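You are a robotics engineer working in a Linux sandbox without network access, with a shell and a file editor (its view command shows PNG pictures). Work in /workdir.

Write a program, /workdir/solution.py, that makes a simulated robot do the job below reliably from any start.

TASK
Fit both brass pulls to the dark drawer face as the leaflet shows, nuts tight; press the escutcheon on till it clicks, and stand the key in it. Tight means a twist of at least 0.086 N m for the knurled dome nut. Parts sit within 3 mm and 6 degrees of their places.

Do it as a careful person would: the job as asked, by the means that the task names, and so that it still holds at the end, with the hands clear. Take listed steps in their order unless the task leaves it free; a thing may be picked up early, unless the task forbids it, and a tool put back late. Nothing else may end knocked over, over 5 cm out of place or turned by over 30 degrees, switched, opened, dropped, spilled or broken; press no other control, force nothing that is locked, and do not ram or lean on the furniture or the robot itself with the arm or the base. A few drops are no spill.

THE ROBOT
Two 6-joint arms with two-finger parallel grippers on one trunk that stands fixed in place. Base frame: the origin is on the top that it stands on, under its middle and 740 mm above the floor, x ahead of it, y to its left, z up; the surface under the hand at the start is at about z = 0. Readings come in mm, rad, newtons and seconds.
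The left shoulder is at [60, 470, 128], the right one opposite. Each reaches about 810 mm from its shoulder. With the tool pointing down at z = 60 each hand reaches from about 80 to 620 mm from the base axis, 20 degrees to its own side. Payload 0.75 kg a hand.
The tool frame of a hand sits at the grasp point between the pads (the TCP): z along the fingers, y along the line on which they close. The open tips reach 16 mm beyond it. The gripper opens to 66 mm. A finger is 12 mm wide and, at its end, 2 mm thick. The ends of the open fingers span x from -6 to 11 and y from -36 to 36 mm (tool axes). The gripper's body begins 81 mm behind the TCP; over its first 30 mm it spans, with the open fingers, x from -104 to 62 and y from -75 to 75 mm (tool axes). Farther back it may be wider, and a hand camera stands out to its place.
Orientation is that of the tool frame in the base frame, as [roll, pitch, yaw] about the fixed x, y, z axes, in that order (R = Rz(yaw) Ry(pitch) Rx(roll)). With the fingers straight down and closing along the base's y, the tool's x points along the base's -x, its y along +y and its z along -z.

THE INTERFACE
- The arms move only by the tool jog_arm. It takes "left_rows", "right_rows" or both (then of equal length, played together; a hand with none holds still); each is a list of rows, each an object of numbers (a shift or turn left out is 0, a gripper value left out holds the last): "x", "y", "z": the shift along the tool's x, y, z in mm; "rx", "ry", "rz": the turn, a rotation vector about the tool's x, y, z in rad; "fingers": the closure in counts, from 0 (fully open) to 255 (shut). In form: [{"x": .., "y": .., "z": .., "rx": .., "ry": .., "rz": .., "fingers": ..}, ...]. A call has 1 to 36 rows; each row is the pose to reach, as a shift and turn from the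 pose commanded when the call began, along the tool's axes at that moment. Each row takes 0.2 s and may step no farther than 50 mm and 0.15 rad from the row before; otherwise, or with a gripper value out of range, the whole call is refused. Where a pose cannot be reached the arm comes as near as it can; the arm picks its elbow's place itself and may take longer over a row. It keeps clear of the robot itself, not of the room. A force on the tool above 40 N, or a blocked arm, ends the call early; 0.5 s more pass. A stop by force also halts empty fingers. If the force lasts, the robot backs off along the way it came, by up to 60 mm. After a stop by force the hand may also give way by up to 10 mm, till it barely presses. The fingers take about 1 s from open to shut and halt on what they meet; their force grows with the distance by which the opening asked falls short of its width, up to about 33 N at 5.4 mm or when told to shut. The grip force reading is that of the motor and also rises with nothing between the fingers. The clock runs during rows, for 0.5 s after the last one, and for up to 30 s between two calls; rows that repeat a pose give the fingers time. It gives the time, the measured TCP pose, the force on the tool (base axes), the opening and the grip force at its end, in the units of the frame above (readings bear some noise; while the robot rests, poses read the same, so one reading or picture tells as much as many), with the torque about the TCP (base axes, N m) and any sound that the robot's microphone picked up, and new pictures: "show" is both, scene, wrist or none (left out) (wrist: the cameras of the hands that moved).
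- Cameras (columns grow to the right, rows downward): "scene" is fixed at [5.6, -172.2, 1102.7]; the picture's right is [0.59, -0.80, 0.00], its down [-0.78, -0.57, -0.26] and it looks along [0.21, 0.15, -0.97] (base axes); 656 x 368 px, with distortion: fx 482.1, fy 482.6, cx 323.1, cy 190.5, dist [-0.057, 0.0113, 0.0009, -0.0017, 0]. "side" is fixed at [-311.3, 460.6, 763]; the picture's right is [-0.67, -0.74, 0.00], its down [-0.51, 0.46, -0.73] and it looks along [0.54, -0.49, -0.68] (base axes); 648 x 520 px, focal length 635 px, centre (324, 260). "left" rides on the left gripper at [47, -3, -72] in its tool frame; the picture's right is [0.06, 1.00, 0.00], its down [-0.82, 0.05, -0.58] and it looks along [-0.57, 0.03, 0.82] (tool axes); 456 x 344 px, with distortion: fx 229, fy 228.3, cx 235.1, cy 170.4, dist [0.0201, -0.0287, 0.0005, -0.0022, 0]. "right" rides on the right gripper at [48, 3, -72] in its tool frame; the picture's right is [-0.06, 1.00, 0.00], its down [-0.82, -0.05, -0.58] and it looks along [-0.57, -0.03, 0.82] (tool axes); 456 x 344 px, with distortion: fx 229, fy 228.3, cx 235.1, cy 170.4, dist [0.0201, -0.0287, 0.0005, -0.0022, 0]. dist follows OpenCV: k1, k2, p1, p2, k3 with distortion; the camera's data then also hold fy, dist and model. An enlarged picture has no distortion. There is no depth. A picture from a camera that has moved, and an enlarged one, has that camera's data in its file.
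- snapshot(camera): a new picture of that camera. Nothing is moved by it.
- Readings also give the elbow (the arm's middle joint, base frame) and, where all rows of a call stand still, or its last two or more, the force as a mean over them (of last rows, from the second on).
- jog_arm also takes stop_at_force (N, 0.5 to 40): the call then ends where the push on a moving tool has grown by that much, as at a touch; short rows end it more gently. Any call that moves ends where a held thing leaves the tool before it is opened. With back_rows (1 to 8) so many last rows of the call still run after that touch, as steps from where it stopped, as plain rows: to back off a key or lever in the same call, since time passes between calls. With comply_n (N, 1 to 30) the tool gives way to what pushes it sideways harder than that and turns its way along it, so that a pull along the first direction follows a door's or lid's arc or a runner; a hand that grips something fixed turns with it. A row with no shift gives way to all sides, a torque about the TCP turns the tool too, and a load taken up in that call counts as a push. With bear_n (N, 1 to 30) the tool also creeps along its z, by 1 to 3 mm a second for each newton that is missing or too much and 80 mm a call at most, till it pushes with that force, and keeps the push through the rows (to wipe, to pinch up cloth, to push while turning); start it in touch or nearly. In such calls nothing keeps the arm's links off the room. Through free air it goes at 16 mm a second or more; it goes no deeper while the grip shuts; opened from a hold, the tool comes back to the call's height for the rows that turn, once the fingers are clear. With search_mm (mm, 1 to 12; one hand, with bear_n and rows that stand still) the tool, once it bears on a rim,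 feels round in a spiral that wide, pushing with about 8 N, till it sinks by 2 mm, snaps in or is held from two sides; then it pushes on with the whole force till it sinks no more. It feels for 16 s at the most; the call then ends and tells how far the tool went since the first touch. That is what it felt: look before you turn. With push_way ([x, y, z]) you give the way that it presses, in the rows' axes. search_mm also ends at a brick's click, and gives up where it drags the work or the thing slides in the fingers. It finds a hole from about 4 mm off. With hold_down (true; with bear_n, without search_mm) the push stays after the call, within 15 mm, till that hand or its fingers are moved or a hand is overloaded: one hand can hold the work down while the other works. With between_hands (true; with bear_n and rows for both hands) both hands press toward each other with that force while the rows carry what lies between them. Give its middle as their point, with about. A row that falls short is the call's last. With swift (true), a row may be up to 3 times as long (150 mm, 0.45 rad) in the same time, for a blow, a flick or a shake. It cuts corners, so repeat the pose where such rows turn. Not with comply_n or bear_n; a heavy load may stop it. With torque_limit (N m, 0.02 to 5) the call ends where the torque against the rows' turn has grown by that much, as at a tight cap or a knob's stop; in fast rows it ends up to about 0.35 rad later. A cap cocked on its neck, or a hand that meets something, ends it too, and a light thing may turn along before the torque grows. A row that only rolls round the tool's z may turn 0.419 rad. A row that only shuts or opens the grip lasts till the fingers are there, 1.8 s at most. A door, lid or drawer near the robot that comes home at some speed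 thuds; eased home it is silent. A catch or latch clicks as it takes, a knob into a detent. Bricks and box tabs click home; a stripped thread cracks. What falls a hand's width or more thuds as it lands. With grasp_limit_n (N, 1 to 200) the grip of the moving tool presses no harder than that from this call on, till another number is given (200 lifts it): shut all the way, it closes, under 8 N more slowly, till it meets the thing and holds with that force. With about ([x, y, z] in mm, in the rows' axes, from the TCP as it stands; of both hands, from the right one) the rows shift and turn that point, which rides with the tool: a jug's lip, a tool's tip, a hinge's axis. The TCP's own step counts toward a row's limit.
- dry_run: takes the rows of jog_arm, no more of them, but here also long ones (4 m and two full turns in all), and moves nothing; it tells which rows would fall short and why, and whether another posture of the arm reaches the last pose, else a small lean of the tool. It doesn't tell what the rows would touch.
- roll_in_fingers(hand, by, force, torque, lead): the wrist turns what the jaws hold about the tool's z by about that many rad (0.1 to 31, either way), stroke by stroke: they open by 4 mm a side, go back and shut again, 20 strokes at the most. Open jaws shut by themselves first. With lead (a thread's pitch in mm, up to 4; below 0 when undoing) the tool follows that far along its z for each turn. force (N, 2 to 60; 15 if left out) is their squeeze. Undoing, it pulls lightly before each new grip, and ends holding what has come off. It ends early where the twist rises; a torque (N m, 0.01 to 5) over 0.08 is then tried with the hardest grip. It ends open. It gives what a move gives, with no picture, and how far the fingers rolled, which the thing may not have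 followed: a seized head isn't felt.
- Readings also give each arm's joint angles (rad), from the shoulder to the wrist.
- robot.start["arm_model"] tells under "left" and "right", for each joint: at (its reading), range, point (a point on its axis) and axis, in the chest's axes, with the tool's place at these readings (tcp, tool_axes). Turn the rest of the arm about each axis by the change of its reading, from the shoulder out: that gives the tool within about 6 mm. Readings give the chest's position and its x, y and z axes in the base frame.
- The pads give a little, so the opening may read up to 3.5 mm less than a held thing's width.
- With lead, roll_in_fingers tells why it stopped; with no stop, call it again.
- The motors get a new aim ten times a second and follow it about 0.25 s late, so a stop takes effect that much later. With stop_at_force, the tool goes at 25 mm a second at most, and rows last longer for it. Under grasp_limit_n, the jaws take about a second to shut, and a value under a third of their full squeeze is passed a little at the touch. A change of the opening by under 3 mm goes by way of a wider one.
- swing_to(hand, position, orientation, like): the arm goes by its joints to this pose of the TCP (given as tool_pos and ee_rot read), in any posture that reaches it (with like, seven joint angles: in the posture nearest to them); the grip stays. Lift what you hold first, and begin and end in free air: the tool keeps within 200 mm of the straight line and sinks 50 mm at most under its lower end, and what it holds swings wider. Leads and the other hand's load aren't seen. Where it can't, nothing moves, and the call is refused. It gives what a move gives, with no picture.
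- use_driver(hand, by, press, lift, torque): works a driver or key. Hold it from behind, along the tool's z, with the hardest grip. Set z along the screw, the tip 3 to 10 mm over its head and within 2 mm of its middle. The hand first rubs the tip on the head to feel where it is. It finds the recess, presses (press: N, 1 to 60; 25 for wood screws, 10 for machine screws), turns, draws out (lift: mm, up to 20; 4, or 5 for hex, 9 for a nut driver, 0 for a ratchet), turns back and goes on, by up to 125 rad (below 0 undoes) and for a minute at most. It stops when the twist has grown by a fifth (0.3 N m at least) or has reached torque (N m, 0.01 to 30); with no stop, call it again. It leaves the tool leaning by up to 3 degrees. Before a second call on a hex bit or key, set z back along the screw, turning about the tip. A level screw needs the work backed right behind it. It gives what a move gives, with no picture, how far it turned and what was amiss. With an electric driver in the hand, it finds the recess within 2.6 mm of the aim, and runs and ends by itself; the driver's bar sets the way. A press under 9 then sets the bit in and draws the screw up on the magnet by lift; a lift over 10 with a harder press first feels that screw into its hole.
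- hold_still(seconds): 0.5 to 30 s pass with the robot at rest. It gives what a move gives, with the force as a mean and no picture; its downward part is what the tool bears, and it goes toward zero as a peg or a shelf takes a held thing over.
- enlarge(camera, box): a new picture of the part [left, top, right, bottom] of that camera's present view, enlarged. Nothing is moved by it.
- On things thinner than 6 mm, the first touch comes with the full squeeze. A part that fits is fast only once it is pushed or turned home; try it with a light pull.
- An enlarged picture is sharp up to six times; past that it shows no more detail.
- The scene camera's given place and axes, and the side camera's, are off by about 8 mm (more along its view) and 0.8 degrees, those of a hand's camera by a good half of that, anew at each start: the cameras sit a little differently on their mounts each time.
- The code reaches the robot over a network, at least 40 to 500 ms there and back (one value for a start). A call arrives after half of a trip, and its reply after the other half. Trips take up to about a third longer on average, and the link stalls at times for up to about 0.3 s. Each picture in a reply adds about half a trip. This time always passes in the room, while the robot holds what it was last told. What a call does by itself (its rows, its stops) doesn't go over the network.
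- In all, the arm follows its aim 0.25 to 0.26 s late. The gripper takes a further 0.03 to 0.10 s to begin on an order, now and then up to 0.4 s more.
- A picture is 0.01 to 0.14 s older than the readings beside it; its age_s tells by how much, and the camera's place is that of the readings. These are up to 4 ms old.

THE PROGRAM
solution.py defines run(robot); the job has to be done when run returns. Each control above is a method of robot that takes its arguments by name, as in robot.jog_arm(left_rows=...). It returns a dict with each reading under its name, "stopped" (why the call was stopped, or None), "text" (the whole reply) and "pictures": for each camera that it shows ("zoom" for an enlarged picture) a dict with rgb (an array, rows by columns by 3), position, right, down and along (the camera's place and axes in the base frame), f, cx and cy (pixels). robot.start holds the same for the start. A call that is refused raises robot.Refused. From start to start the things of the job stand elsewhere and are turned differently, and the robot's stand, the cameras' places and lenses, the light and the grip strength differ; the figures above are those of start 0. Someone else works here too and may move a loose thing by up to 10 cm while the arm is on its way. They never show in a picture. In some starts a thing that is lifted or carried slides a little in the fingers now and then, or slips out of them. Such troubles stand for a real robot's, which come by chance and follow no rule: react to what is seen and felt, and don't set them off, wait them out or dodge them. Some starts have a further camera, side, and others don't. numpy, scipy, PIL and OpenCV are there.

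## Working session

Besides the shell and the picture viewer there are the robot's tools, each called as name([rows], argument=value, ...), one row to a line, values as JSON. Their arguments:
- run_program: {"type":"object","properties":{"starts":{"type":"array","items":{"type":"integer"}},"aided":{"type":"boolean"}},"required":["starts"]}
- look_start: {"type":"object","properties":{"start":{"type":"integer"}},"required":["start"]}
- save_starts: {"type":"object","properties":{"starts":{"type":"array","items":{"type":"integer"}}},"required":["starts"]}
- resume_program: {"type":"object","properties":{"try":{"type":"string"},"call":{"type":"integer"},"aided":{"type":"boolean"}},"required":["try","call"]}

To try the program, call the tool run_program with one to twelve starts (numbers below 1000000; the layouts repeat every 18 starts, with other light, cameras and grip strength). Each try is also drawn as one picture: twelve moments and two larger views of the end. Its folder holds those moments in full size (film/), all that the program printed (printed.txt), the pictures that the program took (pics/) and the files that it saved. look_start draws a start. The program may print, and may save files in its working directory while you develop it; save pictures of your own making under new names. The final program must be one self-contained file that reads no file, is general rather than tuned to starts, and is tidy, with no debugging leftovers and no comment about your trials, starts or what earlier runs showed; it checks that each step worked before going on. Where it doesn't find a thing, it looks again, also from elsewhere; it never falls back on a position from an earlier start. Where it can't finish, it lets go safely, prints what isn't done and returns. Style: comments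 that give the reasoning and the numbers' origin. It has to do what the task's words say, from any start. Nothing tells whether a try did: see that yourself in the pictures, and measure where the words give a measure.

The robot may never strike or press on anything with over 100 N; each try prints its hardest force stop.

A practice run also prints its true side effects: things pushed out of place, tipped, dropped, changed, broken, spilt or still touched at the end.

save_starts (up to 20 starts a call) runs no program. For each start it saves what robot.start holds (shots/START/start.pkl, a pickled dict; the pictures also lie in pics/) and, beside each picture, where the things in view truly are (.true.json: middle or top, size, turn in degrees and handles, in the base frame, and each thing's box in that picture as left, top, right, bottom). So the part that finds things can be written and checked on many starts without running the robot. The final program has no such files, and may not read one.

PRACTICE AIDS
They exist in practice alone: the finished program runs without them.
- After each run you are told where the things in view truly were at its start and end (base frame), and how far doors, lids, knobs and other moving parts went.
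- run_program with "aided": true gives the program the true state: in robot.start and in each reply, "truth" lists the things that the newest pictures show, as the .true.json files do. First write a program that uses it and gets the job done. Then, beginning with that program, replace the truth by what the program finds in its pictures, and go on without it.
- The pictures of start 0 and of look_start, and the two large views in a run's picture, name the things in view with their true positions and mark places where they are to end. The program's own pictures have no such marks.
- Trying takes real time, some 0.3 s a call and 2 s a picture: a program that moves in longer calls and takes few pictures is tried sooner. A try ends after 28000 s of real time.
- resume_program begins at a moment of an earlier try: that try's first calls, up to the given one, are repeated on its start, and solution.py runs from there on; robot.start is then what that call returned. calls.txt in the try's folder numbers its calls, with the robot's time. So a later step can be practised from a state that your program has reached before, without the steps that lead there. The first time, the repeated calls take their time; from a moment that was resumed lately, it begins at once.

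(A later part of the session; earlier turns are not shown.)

```bash
cd /workdir; wc -l src/*; cat src/70_plans.py
```

```text
   144 src/10_math.py
   208 src/20_view.py
   124 src/30_shapes.py
   173 src/40_parts.py
   356 src/50_arm.py
   253 src/55_room.py
   170 src/60_calibration.py
   204 src/65_finding.py
   295 src/70_plans.py
   205 src/80_job.py
   488 src/90_fitting.py
  2620 total


# ---------------------------------------------------------------- choosing grips

class Hold:
    """How a kind of part is held, and how it goes to its seat. All in mm.

    tips: where the middle of the fingertips goes, in the part's axes. The pads close
    along the part's y, and on flat parts reach a little below the underside.
    across: that point's x in the tool frame; the pads' middle is at 3.2, but a nut
    has to sit on the wrist's axis.
    opening, release: the gaps for taking it and for letting go.
    shut: the range of gaps that read with it held, which is its width less the pads' give.
    entry: how far above its seat it first meets the studs, lugs, pins or keyhole.
    spare: how much higher the tips may stop and still have a firm hold.
    others: further grips for a flat part whose usual one is barred, as (x, y, heading)."""

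    def __init__(self, tips, across, opening, release, shut, entry, spare, others=()):
        self.tips, self.point = np.array(tips, float), np.array([across, 0, TIPS])
        self.opening, self.release, self.shut, self.entry = opening, release, shut, entry
        self.spare, self.others = spare, others

    def holds(self, gap):
        return self.shut[0] < gap < self.shut[1]


HOLDS = {PLATE: Hold((0, 2, -2), 3.2, 64, 60, (23, 53), 21, 2.6,
                     [(-21.5, 2.3, 0), (21.5, 2.3, 0), (-43, 1.4, 0), (43, 1.4, 0)]),
         BAIL: Hold((0, -38, -3.3), 3.2, 21, 18, (1, 9.5), 4, 3.2,
                    [(-17.5, -38, 0), (17.5, -38, 0), (-31, -24.5, np.pi / 2), (31, -24.5, np.pi / 2)]),
         COLLAR: Hold((0, 0, 5), 2.2, 34, 28, (9.5, 18.5), 19, 4),
         NUT: Hold((0, 0, 0.7), 0.0, 32, 24, (11, 15), 6.5, 4),
         ESCUTCHEON: Hold((0, 1.4, -1.2), 3.2, 58, 52, (34, 50), 5.5, 2, [(0, 0, np.pi / 2)]),
         KEY: Hold((0, 0, BOW_MIDDLE), 3.2, 44, 40, (21, 28), 19.6, 5)}

# The hand tips this far about its closing line before its body comes near the bench.
TILTS = (-0.62, -0.55, -0.45, -0.25, 0.0, 0.25, 0.5, 0.62, 0.7, 0.77)
# To turn a sheet over it tips much farther, and has to stay higher for that.
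OVERTURNING = (1.35, 1.5, 1.7)
# Where the round parts' widest band is, and how far from upright parts still fall upright:
# collar and nut would tip over at 27 and 51 degrees, going by their base and centre of mass.
WAIST = {COLLAR: 8.9, NUT: 5.0}
RIGHTS_ITSELF = {COLLAR: 0.26, NUT: 0.46, PLATE: 1.2, BAIL: 0.5, ESCUTCHEON: 1.2}
ASTRIDE = 5.0           # the fingers' gap for sliding a part
NUT_SWING = 2.7         # the wrist rolls this far to either side of its middle


def placed(axes, point, place):
    """The pose with these axes that has its point at the place."""
    return Pose(axes, place - axes @ point)


def lowest_tip(tool, gap):
    return tool(finger_points(gap, [0]))[:, 2].min()


def between_pads(kind, held):
    """y and z of what lies between the pads, of a part that has this pose in the tool frame."""
    x, y, z = held(kind.shape.cloud).T
    between = (np.abs(x - 3.2) < 6) & (np.abs(y) < HOLDS[kind].opening / 2)
    return y[between], z[between]


def opening_for(kind, held):
    """The gap for taking a part so. A plate is narrower toward its ends."""
    needed = 2 * np.abs(between_pads(kind, held)[0]).max(initial=0) + 13
    return min(HOLDS[kind].opening, needed if kind is PLATE else np.inf)


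def bite(kind, held):
    """How far both pads reach down past the places where they meet the part."""
    y, z = between_pads(kind, held)
    return TIPS - max(z[y > y.max() - 0.3].min(), z[y < y.min() + 0.3].min()) if len(y) else 0.0


def sunk(kind, pose, tool):
    """How far the open fingertips would be in the bench, tray or drawer face under a part."""
    lowest = kind.lowest(pose)
    floor = max(height for height in (0, TRAY_HEIGHT, FACE_HEIGHT) if height < max(lowest, 0) + 3)
    return (lowest if lowest < floor + 3 else floor) - lowest_tip(tool, opening_for(kind, tool.inverse() @ pose))


def square_grips(kind, pose):
    """The (cost, tool pose) of every hold in which a part that lies so can be fitted."""
    hold = HOLDS[kind]
    if kind is KEY:
        # Across the bow, with the tips 6 mm past its middle, so that the camera has the
        # key's whole outline. Tipping the hand adds to the reach.
        return [(4 * abs(tilt), placed(pose.R @ hand_axes(yaw, tilt), hold.point - 6 * UP, pose(hold.tips)))
                for yaw in (0, np.pi) for tilt in (0, -0.2, -0.35, -0.45, -0.55, -0.65)]
    if not kind.round:
        return [(0, placed(pose.R @ hand_axes(yaw, 0), hold.point, pose(hold.tips)))
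                for yaw in (0, np.pi) if pose.tilt < 1]
    return [(0, placed(hand_axes(yaw, 0), hold.point, pose(hold.tips))) for yaw in AROUND if pose.tilt < 0.2]


def tipped_grips(kind, pose):
    """The same for holds that only serve to move a part on the bench.

    The hand tips about its closing line: to lean away from the mast or the leaflet,
    or to turn over a part that is not upright. Where there is no room for that, the
    fingers take the part at another place or heading, or the hand leans a little
    along its closing line."""
    hold = HOLDS[kind]
    if kind is KEY:
        return []
    if not kind.round:
        found, pose = [], kind.overturned(pose) if pose.tilt > 2 else pose
        tips = [(tilt, 0) for tilt in TILTS[:7]] + [(0, lean) for lean in (-0.2, -0.13, 0.13, 0.2)]
        # A part that leans is taken with the hand more level than it, so that the upper
        # finger is sure to reach it. A sheet's lower edge is then squeezed toward the
        # fingertip, so for sheets it is by 3 degrees only.
        shares = [0] if pose.tilt < 0.12 else [0, 0.5, 1] if kind is BAIL else [0.05 / pose.tilt]
        for (x, y, heading), yaw, (tilt, lean), share in product(
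                [(*hold.tips[:2], 0), *hold.others], (0, np.pi), tips, shares):
            axes = (turn(share * turn_of(aligning(pose.R[:, 2], UP))) @ pose.R
                    @ hand_axes(yaw + heading, tilt) @ turn(X_AXIS * lean))
            tool = placed(axes, (3.2 + 3 * np.sign(tilt), 0, TIPS), pose((x, y, hold.tips[2])))
            found.append((3 * abs(tilt) + (6 + 60 * pose.tilt) * abs(lean) + (x / 25) ** 2 + 0.3 * share,
                          tool.raised(-abs(axes[:, 1] @ pose.R[:, 2]) * hold.shut[1] / 2)))
        return found
    heading = angle_about(UP, X_AXIS, pose.R[:, 2])
    if 0.2 < pose.tilt < 2.9:
        turns = [(0, heading + yaw, tilt) for yaw in (0, np.pi) for tilt in TILTS]
        turns += [(5, heading + yaw, 0) for yaw in np.radians([-135, -90, -45, 45, 90, 135])]
    else:
        turns = [(0, yaw, tilt) for yaw in AROUND for tilt in TILTS]
    return [(cost + 3 * abs(tilt), waist_grip(kind, pose, yaw, tilt)) for cost, yaw, tilt in turns]


def cramped_grips(kind, pose):
    """The same for a round part in a nook, drawn at random. The part may be 2.5 mm off the
    middle of the 10 mm pads, and 5 mm nearer to one of them, which leaves it 3 mm of room."""
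    return [(3 * abs(tilt) + abs(x) + abs(y) / 3, waist_grip(kind, pose, yaw, tilt, x, y))
            for yaw, tilt, x, y in DICE.uniform(-1, 1, (2000 * kind.round, 4)) * (np.pi, 0.6, 2.5, 5)]


def waist_grip(kind, pose, yaw, tilt, x=0.0, y=0.0):
    """The tool's pose with the fingertips 4 mm past a round part's waist, if the ground lets them."""
    tool = placed(hand_axes(yaw, tilt), (3.2 + x, y, TIPS - 4), pose(UP * WAIST[kind]))
    return tool.raised(max(kind.lowest(pose) + 1 - lowest_tip(tool, 0), 0))


def is_square(held):
    """Whether a part's top faces the palm, going by its pose in the tool frame."""
    return angle_between(held.R[:, 2], -UP) < 0.2


def clutter(thing, tool):
    """How unlike the ground round the part it looks where the fingertips would land."""
    landing = tool(finger_points(HOLDS[thing.kind].opening, [0]))
    around = thing.place + np.c_[ring(0, 0, thing.radius), np.zeros(24)]
    costs = [0.0]
    for view in thing.views:
        (usual, _), (found, plain) = (view.sample(view.hues, view.pixels(p)) for p in (around, landing))
        costs += list(np.abs(found - np.median(usual, axis=0)).sum(1)[plain])
    return 6 * float(np.mean(costs))


def ways_to_take(room, arms, thing, grips):
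    """The (cost, arm, tool pose) of those grips that an arm can get."""
    kind, hold, ways = thing.kind, HOLDS[thing.kind], []
    for cost, tool in grips(kind, thing.pose):
        if kind is not KEY:             # which would be in its own way
            tool = tool.raised(max(sunk(kind, thing.pose, tool), 0))
            cost += room.finger_squeeze(tool, (hold.opening, hold.shut[0])) + clutter(thing, tool)
        if kind in FLAT:
            depth = bite(kind, tool.inverse() @ thing.pose)
            cost += np.inf if depth < 0.8 else 4 * max(1.6 - depth, 0)
        if cost < np.inf and not room.spurns(tool):
            ways += [(cost + room.squeeze(arm, tool, 20), arm, tool) for arm in arms]
    return [way for way in ways if way[0] < np.inf]


def seating(arm, kind, held, seat):
    """The tool's pose that has the part, held so in the tool frame, on its seat."""
    if not kind.round:
        return seat @ held.inverse()
    heading = angle_about(UP, X_AXIS, seat.p - arm.shoulder)
    return placed(hand_axes(heading + NUT_SWING * (kind is NUT), 0), held.p, seat.p)


def direct_plan(room, thing, ways, seats):
    """The best (cost, arm, tool pose, seat) that takes a part straight to a seat, or None."""
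    kind, plans = thing.kind, []
    for (cost, arm, tool), seat in product(ways, seats):
        there = seating(arm, kind, tool.inverse() @ thing.pose, seat)
        cost += room.squeeze(arm, there, HOLDS[kind].entry + 10) + length(seat.p - thing.place) / 50
        plans.append((cost, arm, tool, seat))
    return min((plan for plan in plans if plan[0] < np.inf), key=lambda plan: plan[0], default=None)


def sliding_plan(room, arms, kind, pose):
    """The best (arm, tool pose, shift) for drawing a part out of a nook where the open
    fingers do not fit. The nearly shut fingertips rest on its top, astride its highest point."""
    cloud = pose(kind.shape.cloud)
    top = pose(UP * WAIST[kind] if kind.round else HOLDS[kind].tips)
    top[2] = cloud[np.linalg.norm((cloud - top)[:, :2], axis=1) < 5, 2].max()
    core = 0.6 * thinned(cloud, 60) + 0.4 * pose(kind.middle)       # its rim may touch a wall already
    shifts = []
    for shift in np.c_[ring(0, 0, 30, 12), np.zeros(12)]:
        if room.at(room.close, np.linspace(core, core + shift, 6)[1:]).max() < cloud[:, 2].min() + 4:
            ways = ways_to_take(room, arms, Thing.known(kind, pose.moved(shift)), tipped_grips)
            shifts.append((50 / (len(ways) + 2) + 40 / (room.at(room.space, top + shift) + 5), shift))
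    plans = []
    for (cost, shift), facing, tilt, lean, ahead in product(
            shifts, (1, -1), np.arange(-5, 6) * 0.12, np.arange(-3, 4) * 0.14, (-2, 0, 2)):
        # Friction alone does not draw it, so the hand goes along its closing line.
        axes = hand_axes(angle_about(UP, Y_AXIS, facing * shift), tilt) @ turn(X_AXIS * lean)
        tool = placed(axes, PADS_MIDDLE + ahead * X_AXIS, top)
        cost += 10 * (abs(tilt) + abs(lean)) + abs(ahead) + 3 * DICE.random()
        squeeze = sum(room.finger_squeeze(end, [ASTRIDE]) for end in (tool, tool.moved(shift)))
        if squeeze < 7:     # the fingers may brush a wall, but must not come down on top of it
            plans.append((cost + squeeze, tool, shift))
    plans = [(cost + room.squeeze(arm, tool, 20) + room.squeeze(arm, tool.moved(shift), 20), arm, tool, shift)
             for cost, tool, shift in sorted(plans, key=lambda plan: plan[0])[:600]
             for arm in arms if room.approach_squeeze(arm, tool, ASTRIDE) < 2]
    cost, *plan = min(plans, key=lambda plan: plan[0], default=[np.inf])
    if cost == np.inf:
        raise Trouble(f"there is no way to get at the {kind.name}")
    return plan


def fallen(kind, pose):
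    """How a part comes to lie when let go on the bench, or None if that is uncertain."""
    tilt = 0.0 if pose.tilt < RIGHTS_ITSELF[kind] else np.pi / 2 if kind.round else np.pi
    if tilt and abs(pose.tilt - tilt) > 0.26:
        return None
    axis = pose.R[:, 2]
    wanted = unit(axis * (1, 1, 0)) * np.sin(tilt) + UP * np.cos(tilt)
    points = pose(kind.shape.cloud)
    edge = points[points[:, 2].argmin()]        # that it tips about
    lying = placed(aligning(axis, wanted) @ pose.R, pose.inverse()(edge), edge)
    return lying.raised(-kind.lowest(lying))


def setting_tilts(kind):
    return TILTS + OVERTURNING * (kind in (PLATE, ESCUTCHEON))


def moves_left(room, arms, thing, seats):
    """About how many more times a part has to be set down before it can be fitted."""
    if thing.pose.tilt < 0.2:
        ways = ways_to_take(room, arms, thing, square_grips)
        plan = direct_plan(room, thing, ways, seats)
        # Nearer the line between the arms, the other one is likelier to take over.
        return plan[0] / 20 if plan else 1 + abs(thing.place[1]) / 1000 + 0.5 * (not ways)
    righting = [cost for cost, _, tool in ways_to_take(room, arms, thing, tipped_grips)
                for tilt in (TILTS[0], setting_tilts(thing.kind)[-1])
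                if angle_between(hand_axes(0, tilt) @ tool.R.T @ thing.pose.R[:, 2], UP) < RIGHTS_ITSELF[thing.kind]]
    return 2 + min(righting, default=20) / 20


def resting_plan(room, arms, kind, choices, seats):
    """The best (arm, choice's index, tool pose) for setting a part down on the bare bench.

    choices lists (cost, arm, the part's pose in the tool frame). This serves to pass a
    part to the other arm and to right one that lies on its side or its head. Places and
    turns are drawn at random, more of the places from where both arms reach."""
    roomy = np.min([np.hypot(room.x - arm.shoulder[0], room.y - arm.shoulder[1]) for arm in arms], axis=0) > 230
    spots = room.cells[roomy & (room.space > 20) & (room.x > 90) & (room.x < 560) & (np.abs(room.y) < 480)]
    odds = np.where((np.abs(spots[:, 1]) < 100) & (spots[:, 0] < 400), 8.0, 1.0)
    groups = {}         # by how the part comes to lie
    for (index, (cost, arm, held)), tilt in product(enumerate(choices), setting_tilts(kind)):
        pose = Pose(hand_axes(0, tilt)) @ held
        lying = fallen(kind, pose)
        if lying and not (tilt and is_square(held)):
            cost += 6 * abs(lying.tilt - pose.tilt) + abs(tilt)
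            groups.setdefault(round(lying.tilt), []).append((cost, index, tilt))
    cloud = thinned(kind.shape.cloud, 80)
    fingers = finger_points(HOLDS[kind].opening, (0, 12))
    for steps, group in sorted(groups.items()) if len(spots) else []:
        drawn, plans = [], []
        for spot in DICE.choice(spots, 4000, p=odds / odds.sum()):
            cost, index, tilt = group[DICE.integers(len(group))]
            _, arm, held = choices[index]
            tool = placed(hand_axes(DICE.uniform(-np.pi, np.pi), tilt), held(kind.middle), spot)
            points = tool(np.r_[held(cloud), fingers])
            # Tipped that far, the hand keeps 15 mm over the bench, and the part drops what is left.
            drop = max(points[:, 2].min() + 15 - tool(HAND_POINTS)[:, 2].min(), 0) * (tilt in OVERTURNING)
            tool, free = tool.raised(drop - points[:, 2].min()), room.at(room.space, points).min()
            lying = free > 8 + drop / 2 and arm.reaches(tool) and fallen(kind, tool @ held)
            if lying and room.at(room.space, lying(cloud)).min() > 8 + drop / 2:
                drawn.append((cost + 25 / min(free, 35) + drop / 30, index, tool, lying))
        for cost, index, tool, lying in sorted(drawn, key=lambda item: item[0] + abs(item[2].p[1]) / 100):
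            arm = choices[index][1]
            cost += room.squeeze(arm, tool, 20)
            if cost < np.inf:
                left = moves_left(room, arms, Thing.known(kind, lying), seats)
                plans.append((left + cost / 20, arm, index, tool))
                if len(plans) >= 250 or sum(plan[0] < steps + 0.9 for plan in plans) >= 20:
                    break
        if plans:
            return min(plans, key=lambda plan: plan[0])[1:]
    raise Trouble(f"there is no way to take the {kind.name} and set it down")
```

```bash
cd /workdir; cat src/90_fitting.py; cat dev/w2.py
```

```text
# ---------------------------------------------------------------- fitting

KEY_DEPTH = 18.0         # of the keyhole
# Each kind's seats in the drawer face's axes, in the leaflet's order. The bail's wire
# lies on the plate, the collar's neck stands on the plate, and the nut on the collar.
SEATS = {PLATE: [(-105, 4, 0), (105, 4, 0)], BAIL: [(-105, 4, 4), (105, 4, 4)],
         COLLAR: STUDS + 2 * UP, NUT: STUDS + 14.5 * UP,
         ESCUTCHEON: [KEYHOLE], KEY: [KEYHOLE - KEY_DEPTH * UP]}
# Where to aim next when a part stands on its stud, along the tool's x and y. The holes
# leave about a millimetre, and one picture tells the tool's x less well than its y.
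NUDGES = [(0, 0), (0, 0), (1, 0), (-1, 0), (0, 1), (0, -1),
          (0, 0), (1, 1), (-1, -1), (1, -1), (-1, 1), (2, 0), (-2, 0)]
# The twist to give a nut, in N m: the task's 0.086, and twice the reading's scatter of 0.03.
TIGHT = 0.15
ROLLED_OFF = "left the tool"        # the robot's words for a stop at which the pads have lost their hold


class Fitter(Bench):
    """Carries the parts to the drawer face and fits them."""

    def __init__(self, robot):
        super().__init__(robot)
        self.seats = {}         # by kind, those that are still to be filled
        self.carried = None     # (arm, kind, the part's pose in the tool frame)
        self.taken_at = None    # the tool's pose when it last took a part
        self.begun = None       # (arm, seat, the tool's pose there) while a part may be on its seat
        self.lost = False       # whether a part has gone to some unknown place

    def has_clicked(self):
        """Whether the escutcheon is fast. It snaps as its catch takes, and pops if that lets go."""
        return [sound for sound in self.sounds if sound in ("snap", "pop")][-1:] == ["snap"]

    # -- carrying

    def carry(self, arm, kind, held):
        self.carried = arm, kind, held
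        arm.load = held(thinned(kind.shape.cloud, 40))

    def let_go(self, arm, gap):
        self.carried, arm.load = None, np.zeros((0, 3))
        arm.relax()
        arm.grip(gap)

    def rise(self, arm):
        self.room.go(arm, self.room.perch(arm, arm.tool.raised(30)))

    def hover(self, arm, tool, gap):
        self.use(arm).grip(gap)
        self.room.go(arm, self.room.perch(arm, tool.raised(35)), rest=0)
        arm.anchor()

    def descend(self, arm, tool, point, push=0.0):
        """Brings the open fingers down to a pose; gives the height at which they stop short."""
        arm.move(arm.poised(tool, point, PAUSE), step=15, rest=3)
        arm.settle(tool, point, PAUSE, within=1.0)
        push = min(push, 9 * arm.give(point))       # pressed much harder, the pads stick on the ground
        short = arm.lower(tool, point, push)
        if push and short < -0.8 * push:            # the ground is lower than it was taken to be
            return arm.lower(tool, point, 2 * push)
        # Without a push, the shoulder's friction alone may hold it 2 or 3 mm up.
        return arm.lower(tool, point, 1.5) if short > 1.8 and not push else short

    def pick(self, arm, thing, tool):
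        """Takes a part with the planned grip."""
        kind, hold = thing.kind, HOLDS[thing.kind]
        planned, pose, thing.pose = tool.inverse() @ thing.pose, thing.pose, None
        failures = sum(length(other.p - tool.p) < kind.size for other in self.room.spurned)
        self.room.spurned.append(tool)      # unless it turns out well
        opening = opening_for(kind, planned)
        self.hover(arm, tool, opening)
        if arm.tool.inverse()(thing.place)[0] > 30:     # from so high, a tipped hand's camera looks past it
            arm.move(tool.raised(35))
        # A last look, in the very posture of the grip and with the hand that takes it.
        view = self.look(arm, thing.place, thing.size + 40)
        pose = refined(kind, pose, [view], [4, 4, 0.7, 0.01, 0.01, 0.05], [5, 3, 1.5, 0.8])
        if agreement(kind, pose, [view]) < 0.55:
            self.room.spurned.pop()
            raise Trouble(f"the {kind.name} is not where it was seen")
        # From above, the key's bow may have hidden the slot for its bit; from here it does not.
        if kind is KEY and oriented(KEY, pose, [view, *thing.views]) is not pose:
            thing.pose, thing.views = pose @ ABOUT_FACE, [view, *thing.views]
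            self.room.spurned.pop()
            raise Trouble("the key's bit points the other way")
        tool = pose @ planned.inverse()
        if kind is BAIL:    # the shoulder's arc slants, and is to be centred where it passes the wire, 4 mm up
            tool = tool @ Pose(p=-Y_AXIS * tool.inverse()(arm.poised(tool, hold.point, 4).p)[1])
        # Where the part lies on the ground, the fingertips are to press on that: enough to
        # stay on it, if the hand leans and its lower finger rises in closing its 6.5 mm.
        push = (2 + 6.5 * abs(tool.R[2, 1])) * (sunk(kind, pose, tool) > -1.5)
        short = self.descend(arm, tool, hold.point, push)
        if short > hold.spare and failures < 3:
            raise Trouble(f"the fingers land on something beside the {kind.name}")
        self.taken_at = arm.tool
        held = arm.tool.inverse() @ pose
        held.p[1] = planned.p[1]        # the pads centre it
        arm.grip(0)
        if not hold.holds(arm.gap):
            gap = arm.gap
            self.let_go(arm, opening)
            raise Trouble(f"the fingers shut to {gap} mm, which is not a {kind.name}")
        self.things.remove(thing)
        self.refurnish()
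        self.carry(arm, kind, held)
        arm.move(arm.tool.raised(20), step=8, rest=0)
        self.check_grip(arm, kind)
        self.room.spurned.pop()

    def check_grip(self, arm, kind):
        if not HOLDS[kind].holds(arm.gap):
            raise Trouble(f"the {kind.name} has slipped in the fingers")

    def put(self, tool):
        """Sets the carried part down on the bench; gives it as a loose thing."""
        arm, kind, held = self.carried
        hold = HOLDS[kind]
        self.room.go(arm, tool.raised(16), rest=0)
        self.check_grip(arm, kind)
        arm.move(tool.raised(7), step=5)
        arm.lower(tool, hold.point, 4)
        planned = tool @ held
        lying = fallen(kind, planned) or planned
        thing = Thing.known(kind, lying.moved((arm.tool(held.p) - planned.p) * (1, 1, 0)))
        if not is_square(held):
            thing.pose = None           # it may roll or fall otherwise
        self.things.append(thing)
        self.refurnish()
        self.let_go(arm, hold.opening)
        self.rise(arm)
        return thing

    def slide(self, thing):
        """Draws a part to where it can be taken, pressing on it with about 4 N."""
        pose, thing.pose = thing.pose, None
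        arm, tool, shift = sliding_plan(self.room, self.arms, thing.kind, pose)
        self.hover(arm, tool, ASTRIDE)
        self.descend(arm, tool, PADS_MIDDLE, 4)
        pressing = arm.tool.raised(-4)
        arm.move(pressing, pressing.moved(shift), step=4)
        thing.place = thing.place + 0.7 * shift     # it slips a little under the fingertips
        self.rise(arm)

    def showing(self, arm, kind, held, seat):
        """A pose near the seat at which the held part stands out from what lies below it."""
        there = seating(arm, kind, held, seat)
        if kind is KEY:     # against the bare wood in front of the escutcheon
            there = there.raised(KEY_DEPTH + 25)
            eye, middle = there(arm.mount.p), (there @ held)(KEY.middle)
            behind = eye + (middle - eye) * (eye[2] - FACE_HEIGHT) / (eye[2] - middle[2])
            return there.moved(self.face((DICE.uniform(-10, 10), -30, 0)) - behind)
        brass = np.concatenate([thinned(self.fixed_brass(), 1500)] + [thing.points[::4] for thing in self.things])
        options = []
        for shift in np.r_[[(0, 0)], ring(0, 0, 40, 8), ring(0, 0, 80, 8)]:
            pose = self.room.perch(arm, there.moved((*shift, 35)))
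            camera = pose @ arm.mount
            miss = miss_of(kind.shape, pose @ held, camera, unit((brass - camera.p) @ camera.R))
            options.append((np.sum(np.abs(miss) < 7) / 5 + length(shift) / 40 + 30 * (not arm.reaches(pose)), pose))
        return min(options, key=lambda option: option[0])[1]

    def measure_held(self, arm, kind, held, seat):
        """How the part now sits in the fingers, as its pose in the tool frame."""
        self.room.go(arm, self.showing(arm, kind, held, seat))
        self.check_grip(arm, kind)
        view = self.look(arm, (arm.tool @ held)(kind.middle), 1.3 * kind.size + 10, kind.metal)
        score, pose = in_hand(kind, arm.tool @ held, view, arm.tool.R, HOLDS[kind].tips)
        before, held = held, arm.tool.inverse() @ pose
        # A collar that has rolled between the pads has the outline of one 5 mm nearer the palm.
        if score < 0.6 or (kind is COLLAR and before.p[2] - held.p[2] > 4):
            raise Trouble(f"the {kind.name} has shifted in the fingers")
        self.carry(arm, kind, held)
        if before.R[:, 1] @ held.R[:, 1] < 0 and self.room.squeeze(arm, seating(arm, kind, held, seat), 30) == np.inf:
            self.stand_key_back()
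            raise Trouble("the key's bit points the other way")
        return held

    def stand_key_back(self):
        """Returns the carried key to its block."""
        arm, _, held = self.carried
        self.room.go(arm, self.taken_at.raised(35))
        arm.settle(self.taken_at.raised(20), held.p, 4)
        arm.lower(self.taken_at, held.p)
        self.let_go(arm, HOLDS[KEY].release)
        self.begun, self.lost = None, True
        arm.move(arm.tool.raised(50))

    # -- putting on

    def thread(self, seat):
        """Starts the carried part on its studs or pins, or in its hole; gives the tool's pose when seated."""
        arm, kind, held = self.carried
        for nudge in NUDGES:
            afresh = nudge == (0, 0) or kind is KEY
            if afresh:
                held = self.measure_held(arm, kind, held, seat)
            tool = seating(arm, kind, held, seat)
            tool = tool.moved(tool.R @ (*nudge, 0) * (1, 1, 0))
            entry = tool.raised(HOLDS[kind].entry)
            if afresh:
                self.room.go(arm, arm.poised(entry, held.p, 10), rest=0)
            self.begun = arm, seat, tool
            arm.settle(entry, held.p, 4)
            self.check_grip(arm, kind)
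            if self.goes_on(arm, kind, held, entry):
                return tool
            arm.sink(arm.over(entry, held.p) - 5.5, held.p)
        raise Trouble(f"the {kind.name} does not go on")

    def goes_on(self, arm, kind, held, entry):
        """Lowers the part past its entry, and tells whether it went.

        The command goes 7 mm below the first touch. If the part stands on something,
        that makes a push of only some newtons, and the tool reads 1 to 3 mm lower."""
        arm.sink(arm.over(entry, held.p) + 7, held.p)
        if kind is NUT:
            return self.catches_thread(arm, held)
        if kind is BAIL:            # it has only 4 mm to go; the picture will tell
            return True
        if kind is ESCUTCHEON:      # fingertips that reach below it land before it does
            way = min(3.5, lowest_tip(entry, 0) - FACE_HEIGHT - 0.7)
            return self.has_clicked() or arm.over(entry, held.p) < -way
        if arm.over(entry, held.p) > -3.5:
            return False
        arm.sink(5, held.p, further=True)
        return arm.over(entry, held.p) < -7.5

    def mount(self, seat):
        """Puts the carried part on its seat and lets go of it there."""
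        arm, kind, _ = self.carried
        tool, held = self.thread(seat), self.carried[2]
        # Once the escutcheon has clicked, pushing on by its rim would only lever it off again.
        if kind is not NUT and not (kind is ESCUTCHEON and self.has_clicked()):
            # Fingertips that reach below the part land first, and it drops the rest of the way.
            tool = tool.raised(max(FACE_HEIGHT - lowest_tip(tool, 0), 0))
            self.begun = arm, seat, tool
            if HOLDS[kind].entry > 10:
                arm.move(tool.raised(3), step=5, rest=0)
            # A push also draws the hand outward, and a bail would slide along in its lugs.
            if arm.lower(tool, held.p, 6 * (kind is not BAIL)) > 4.5:
                raise Trouble(f"the {kind.name} sticks above its seat")
        self.let_go(arm, HOLDS[kind].release)

    def secure(self, kind, anew=False):
        """Makes sure of the part that was left on its seat, and makes it fast if it takes that.

        With anew, trouble has come between, and the hand first has to go back there."""
        arm, seat, tool = self.begun
        hold = HOLDS[kind]
        if anew:
            self.hover(arm, tool, hold.release)
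            if kind in (COLLAR, NUT, KEY):
                self.descend(arm, tool.raised(3 * (kind is NUT)), hold.point)
        if kind is NUT:
            there = self.screws_tight(arm, seat, anew)
        elif kind in (COLLAR, KEY):
            there = self.is_felt(arm, kind)
        else:
            there = self.is_seen(arm, kind, seat)
        for _ in range(3):
            if there and kind is ESCUTCHEON and not self.has_clicked():
                self.press_home()
        self.begun, self.lost = None, not there
        if not there:
            raise Trouble(f"the {kind.name} is not on its seat")
        if kind is ESCUTCHEON and not self.has_clicked():
            self.things.append(Thing.known(kind, kind.overturned(seat)))
            raise Trouble("the escutcheon does not click, and so is taken to lie face down")
        self.seats[kind].remove(seat)
        self.fitted.append((kind, seat))
        if kind is KEY:
            self.room.fixed = np.maximum(self.room.fixed, self.room.disc(seat.p, 16, seat(UP * KEY.size)[2]))
            self.refurnish()
        self.rise(arm)

    def is_felt(self, arm, kind):
        """Metal on metal shows no outline, so the fingers feel whether it stayed when let go."""
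        arm.grip(0)
        gap = arm.gap
        self.let_go(arm, HOLDS[kind].release)
        return HOLDS[kind].holds(gap)

    def is_seen(self, arm, kind, seat):
        """Whether a flat part shows on its seat, to within 2.5 mm and 5 degrees."""
        self.rise(arm)
        arm.grip(WIDEST)
        view = self.look(arm, seat(kind.middle), kind.size + 30)
        pose = refined(kind, seat, [view], [3, 3, 0.1, 0.005, 0.005, 0.1], [4, 2, 1])
        return (agreement(kind, pose, [view]) > 0.55 and length(pose.p - seat.p) < 2.5
                and abs(wrap(pose.yaw - seat.yaw)) < np.radians(5))

    def press_home(self):
        """Presses the escutcheon with both fingertips till it clicks.

        17 mm apart, they come down between its pins and to either side of the key."""
        point = HOLDS[ESCUTCHEON].point
        tools = [placed(hand_axes(self.face.yaw + yaw, 0), point, self.face(KEYHOLE + 1.6 * UP))
                 for yaw in (-np.pi / 2, np.pi / 2)]
        arm, tool = min(product(self.arms, tools), key=lambda way: self.room.squeeze(*way, 40))
        self.hover(arm, tool, 17)
        self.descend(arm, tool, point)
        # The arm gives about 1 mm to the newton, so these are some 8 to 22 N.
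        for depth in (8, 16, 22):
            if not self.has_clicked():
                arm.sink(depth, point, further=True)
        arm.relax()
        self.rise(arm)

    # -- the nuts

    def catches_thread(self, arm, held):
        """Gives the nut on its stud one stroke, and tries it with a light pull."""
        arm.roll(NUT_SWING - arm.q[5])
        height = arm.tool(held.p)[2]
        arm.sink(-6, held.p)
        if arm.tool(held.p)[2] - height < 2.5:
            return True
        arm.sink(-8, held.p)
        arm.roll(-NUT_SWING - arm.q[5])
        return False

    def screws_tight(self, arm, seat, warily):
        """Runs a nut down its stud and tightens it; tells whether it was there to the end.

        It sinks 4.5 mm in six turns. With the fingertips 3 mm above its seat, they have
        the knurl all the way and clear the collar. The strokes are quick till the twist
        first rises. A quick stroke ends late and swings back, so it is no proof: the nut
        is tight once it has withstood two slow strokes running, each with a fresh grip."""
        hold = HOLDS[NUT]
        heading = angle_about(UP, X_AXIS, seat.p - arm.shoulder)
        tool = placed(hand_axes(heading + NUT_SWING, 0), hold.point, seat.p + 3 * UP)
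        withstood = 0
        for stroke in range(18):
            # Fingers that are off the nut's middle would brush it in turning back.
            astray = length((arm.tool(hold.point) - tool(hold.point))[:2]) > 3
            arm.sink(-15 if astray else -3, hold.point)
            arm.roll(-NUT_SWING - arm.q[5])
            arm.frictions.append(abs(arm.twist))
            if astray:
                arm.anchor()
                self.descend(arm, tool, hold.point)
            arm.settle(tool, hold.point, 0.3, within=0.6 if warily else 1.0)
            arm.grip(0)
            there = hold.holds(arm.gap)
            if there and (warily or stroke > 7):
                withstood = withstood + 1 if self.withstands(arm) else 0
            elif there:
                warily = arm.roll(NUT_SWING - arm.q[5], 0.3, may_stop=("torque", ROLLED_OFF), torque_limit=0.08)
            self.let_go(arm, hold.release)
            if withstood == 2 or not there:
                return there
        raise Missing("a nut does not come tight")

    def withstands(self, arm):
        """Turns the nut on in small steps, for one stroke at most; tells whether it is tight.

        Past its seat the twist grows by 0.33 N m a radian. The pads hold 0.005 N m for each
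        newton of their 21 to 33, so a weak grip gives way short of TIGHT, though beyond what
        the task asks: it slips at a steady twist, or rolls off round the nut."""
        twists = [0.0] * 4
        while arm.aim[5] < NUT_SWING - 0.2:
            if arm.roll(0.2, 0.1, may_stop=(ROLLED_OFF,)):
                return max(twists[-3:]) > 0.05
            twists.append(arm.twist - np.median(arm.frictions))
            if twists[-1] > TIGHT or np.mean(twists[-4:]) > 0.08:
                return True
        return False

    # -- the whole job

    def prepare(self):
        self.learn()
        self.seats = {kind: [self.face.moved(self.face.R @ at) for at in places] for kind, places in SEATS.items()}

    def advance(self, kind):
        """Takes one such part a step on: to its seat, or else to a better place on the bench."""
        if self.begun:
            return self.secure(kind, anew=True)
        if self.lost:
            self.survey()
            self.lost = False
        seat = self.seats[kind][0] if self.carried else self.fetch(kind)
        if seat:
            self.mount(seat)
            self.secure(kind)

    def ways(self, thing, grips, most=None):
        """The ways to take a thing that the robot allows, the best first."""
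        ways = ways_to_take(self.room, self.arms, thing, grips)
        if thing.kind is not KEY:       # which would be in its own way
            ways = [(cost + self.room.approach_squeeze(arm, tool, HOLDS[thing.kind].opening), arm, tool)
                    for cost, arm, tool in ways]
        return [(cost, arm, tool) for cost, arm, tool in sorted(ways, key=lambda way: way[0])[:most]
                if cost < np.inf and arm.is_allowed(tool)]

    def fetch(self, kind):
        """Takes up a part and gives the seat that it is for; or only moves it, and gives None."""
        wanted = self.find(kind)
        # One that reaches over it would be thrown off, so that goes first.
        thing = next((other for other in self.things if other.pose and other.overhangs(wanted)), wanted)
        ways, seats = self.ways(thing, square_grips), self.seats[thing.kind]
        plan = thing.kind is kind and direct_plan(self.room, thing, ways, seats)
        if plan:
            _, arm, tool, seat = plan
            self.pick(arm, thing, tool)
            return seat
        if kind is KEY:     # which would not stand on the bench
            self.room.spurned, thing.pose = [], None
            raise Trouble("there is no way to take the key")
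        ways = ways or self.ways(thing, tipped_grips) or self.ways(thing, cramped_grips, most=30)
        if ways:
            choices = [(cost, arm, tool.inverse() @ thing.pose) for cost, arm, tool in ways]
            arm, index, place = resting_plan(self.room, self.arms, thing.kind, choices, seats)
            self.pick(arm, thing, ways[index][2])
            self.put(place).next = True
        else:
            self.room.spurned = []
            self.slide(thing)
        return None

    def free_hands(self):
        """After trouble: brings both hands into free air, and sets down what is carried.

        The key stays in the hand, since it would not stand on the bench."""
        if self.carried:
            arm, kind, held = self.carried
            hold = HOLDS[kind]
            threaded = (kind is NUT and self.begun and arm.q[5] > 1 - NUT_SWING
                        and arm.over(self.begun[2], held.p) < hold.entry)
            if threaded or not hold.holds(arm.gap):
                self.lost = not self.begun
                self.let_go(arm, hold.release)
            else:
                self.begun = None
        for arm in self.arms:
            if self.room.margins(arm, arm.q)[0] < 15:
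                self.rise(arm)
            arm.anchor()
        if self.carried and self.carried[1] is not KEY:
            arm, kind, held = self.carried
            self.put(resting_plan(self.room, self.arms, kind, [(0, arm, held)], self.seats[kind])[2]).pose = None

    def persist(self, step, done, rounds):
        """Repeats a step till it is done, freeing the hands after each trouble."""
        troubled = False
        for _ in range(rounds):
            try:
                if troubled:
                    self.free_hands()
                troubled = False
                step()
            except Missing:
                raise
            except MISHAPS as trouble:
                print(f"Trying again, as {trouble}.")
                troubled = True
            if done():
                return
        raise Missing("the same step has failed too often")

    def work(self):
        self.persist(self.prepare, lambda: self.seats, 3)
        for kind, seats in self.seats.items():
            self.persist(partial(self.advance, kind), lambda: not seats, 24 + 8 * len(seats))
        if not self.has_clicked():      # the key may have levered the escutcheon loose
            self.persist(self.press_home, self.has_clicked, 4)

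    def withdraw(self):
        """Leaves both hands empty and clear of the work. A key still held goes back in its block."""
        self.free_hands()
        if self.carried:
            self.stand_key_back()
        for arm in self.arms:
            self.park(arm)


def run(robot):
    fitter = Fitter(robot)
    for stage in (fitter.work, fitter.withdraw):
        try:
            stage()
        except MISHAPS as trouble:
            print(f"Giving up, as {trouble}.")
    for kind, places in SEATS.items():
        left = len(fitter.seats.get(kind, places))
        if left:
            print(f"Not done: {kind.name}, {left} of {len(places)}.")
    if not fitter.has_clicked():
        print("Not done: the escutcheon has not clicked.")
from lib import *
from t31 import restore,REC
import time
def allowed(s,pose): return length((pose.p-s.shoulder)[:2])>160
Arm.is_allowed=allowed
for name in sys.argv[1:]:
    D=stream('/workdir/runs/%s/data.pkl'%name); REC[0]=Fake(None); T=lambda t:[d for d in D if d['tag']==t]
    c=[d for d in T('check') if d['what']=='escutcheon'][0]; b=restore(c['blob'],T('room')[-1]['blob'])
    for kind,pose in ((ESCUTCHEON,b.seats[ESCUTCHEON][0]),(ESCUTCHEON,level(170,-50,0,1)),(ESCUTCHEON,level(170,120,0,2.5)),(PLATE,level(160,-30,4,2))):
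        t0=time.time(); th=Thing.known(kind,kind.overturned(pose)); b.things=[t for t in b.things if t.kind is KEY]+[th]; b.refurnish()
        ways=b.ways(th,tipped_grips); ch=[(c,a,t.inverse()@th.pose) for c,a,t in ways]
        try:
            a,i,tool=resting_plan(b.room,b.arms,kind,ch,[b.face.moved(b.face.R@at) for at in SEATS[kind]]); p=tool@ch[i][2]
            print(name[4:],kind.name[:3],pose.p.round(),len(ways),a.name,'pick t%.0f c%.1f bite %.1f'%(180-ways[i][2].tilt*57.3,ways[i][0],bite(kind,ch[i][2])),'at',th.pose.inverse()(ways[i][2](PADS_MIDDLE)).round(),'set t%.0f'%(180-tool.tilt*57.3),'part t%.0f low %.0f'%(p.tilt*57.3,kind.lowest(p)),p.p.round()[:2],'q',a.solve(tool).round(1),'%.0fs'%(time.time()-t0))
        except Trouble as t: print(name,kind.name,pose.p.round(),len(ways),t)
```

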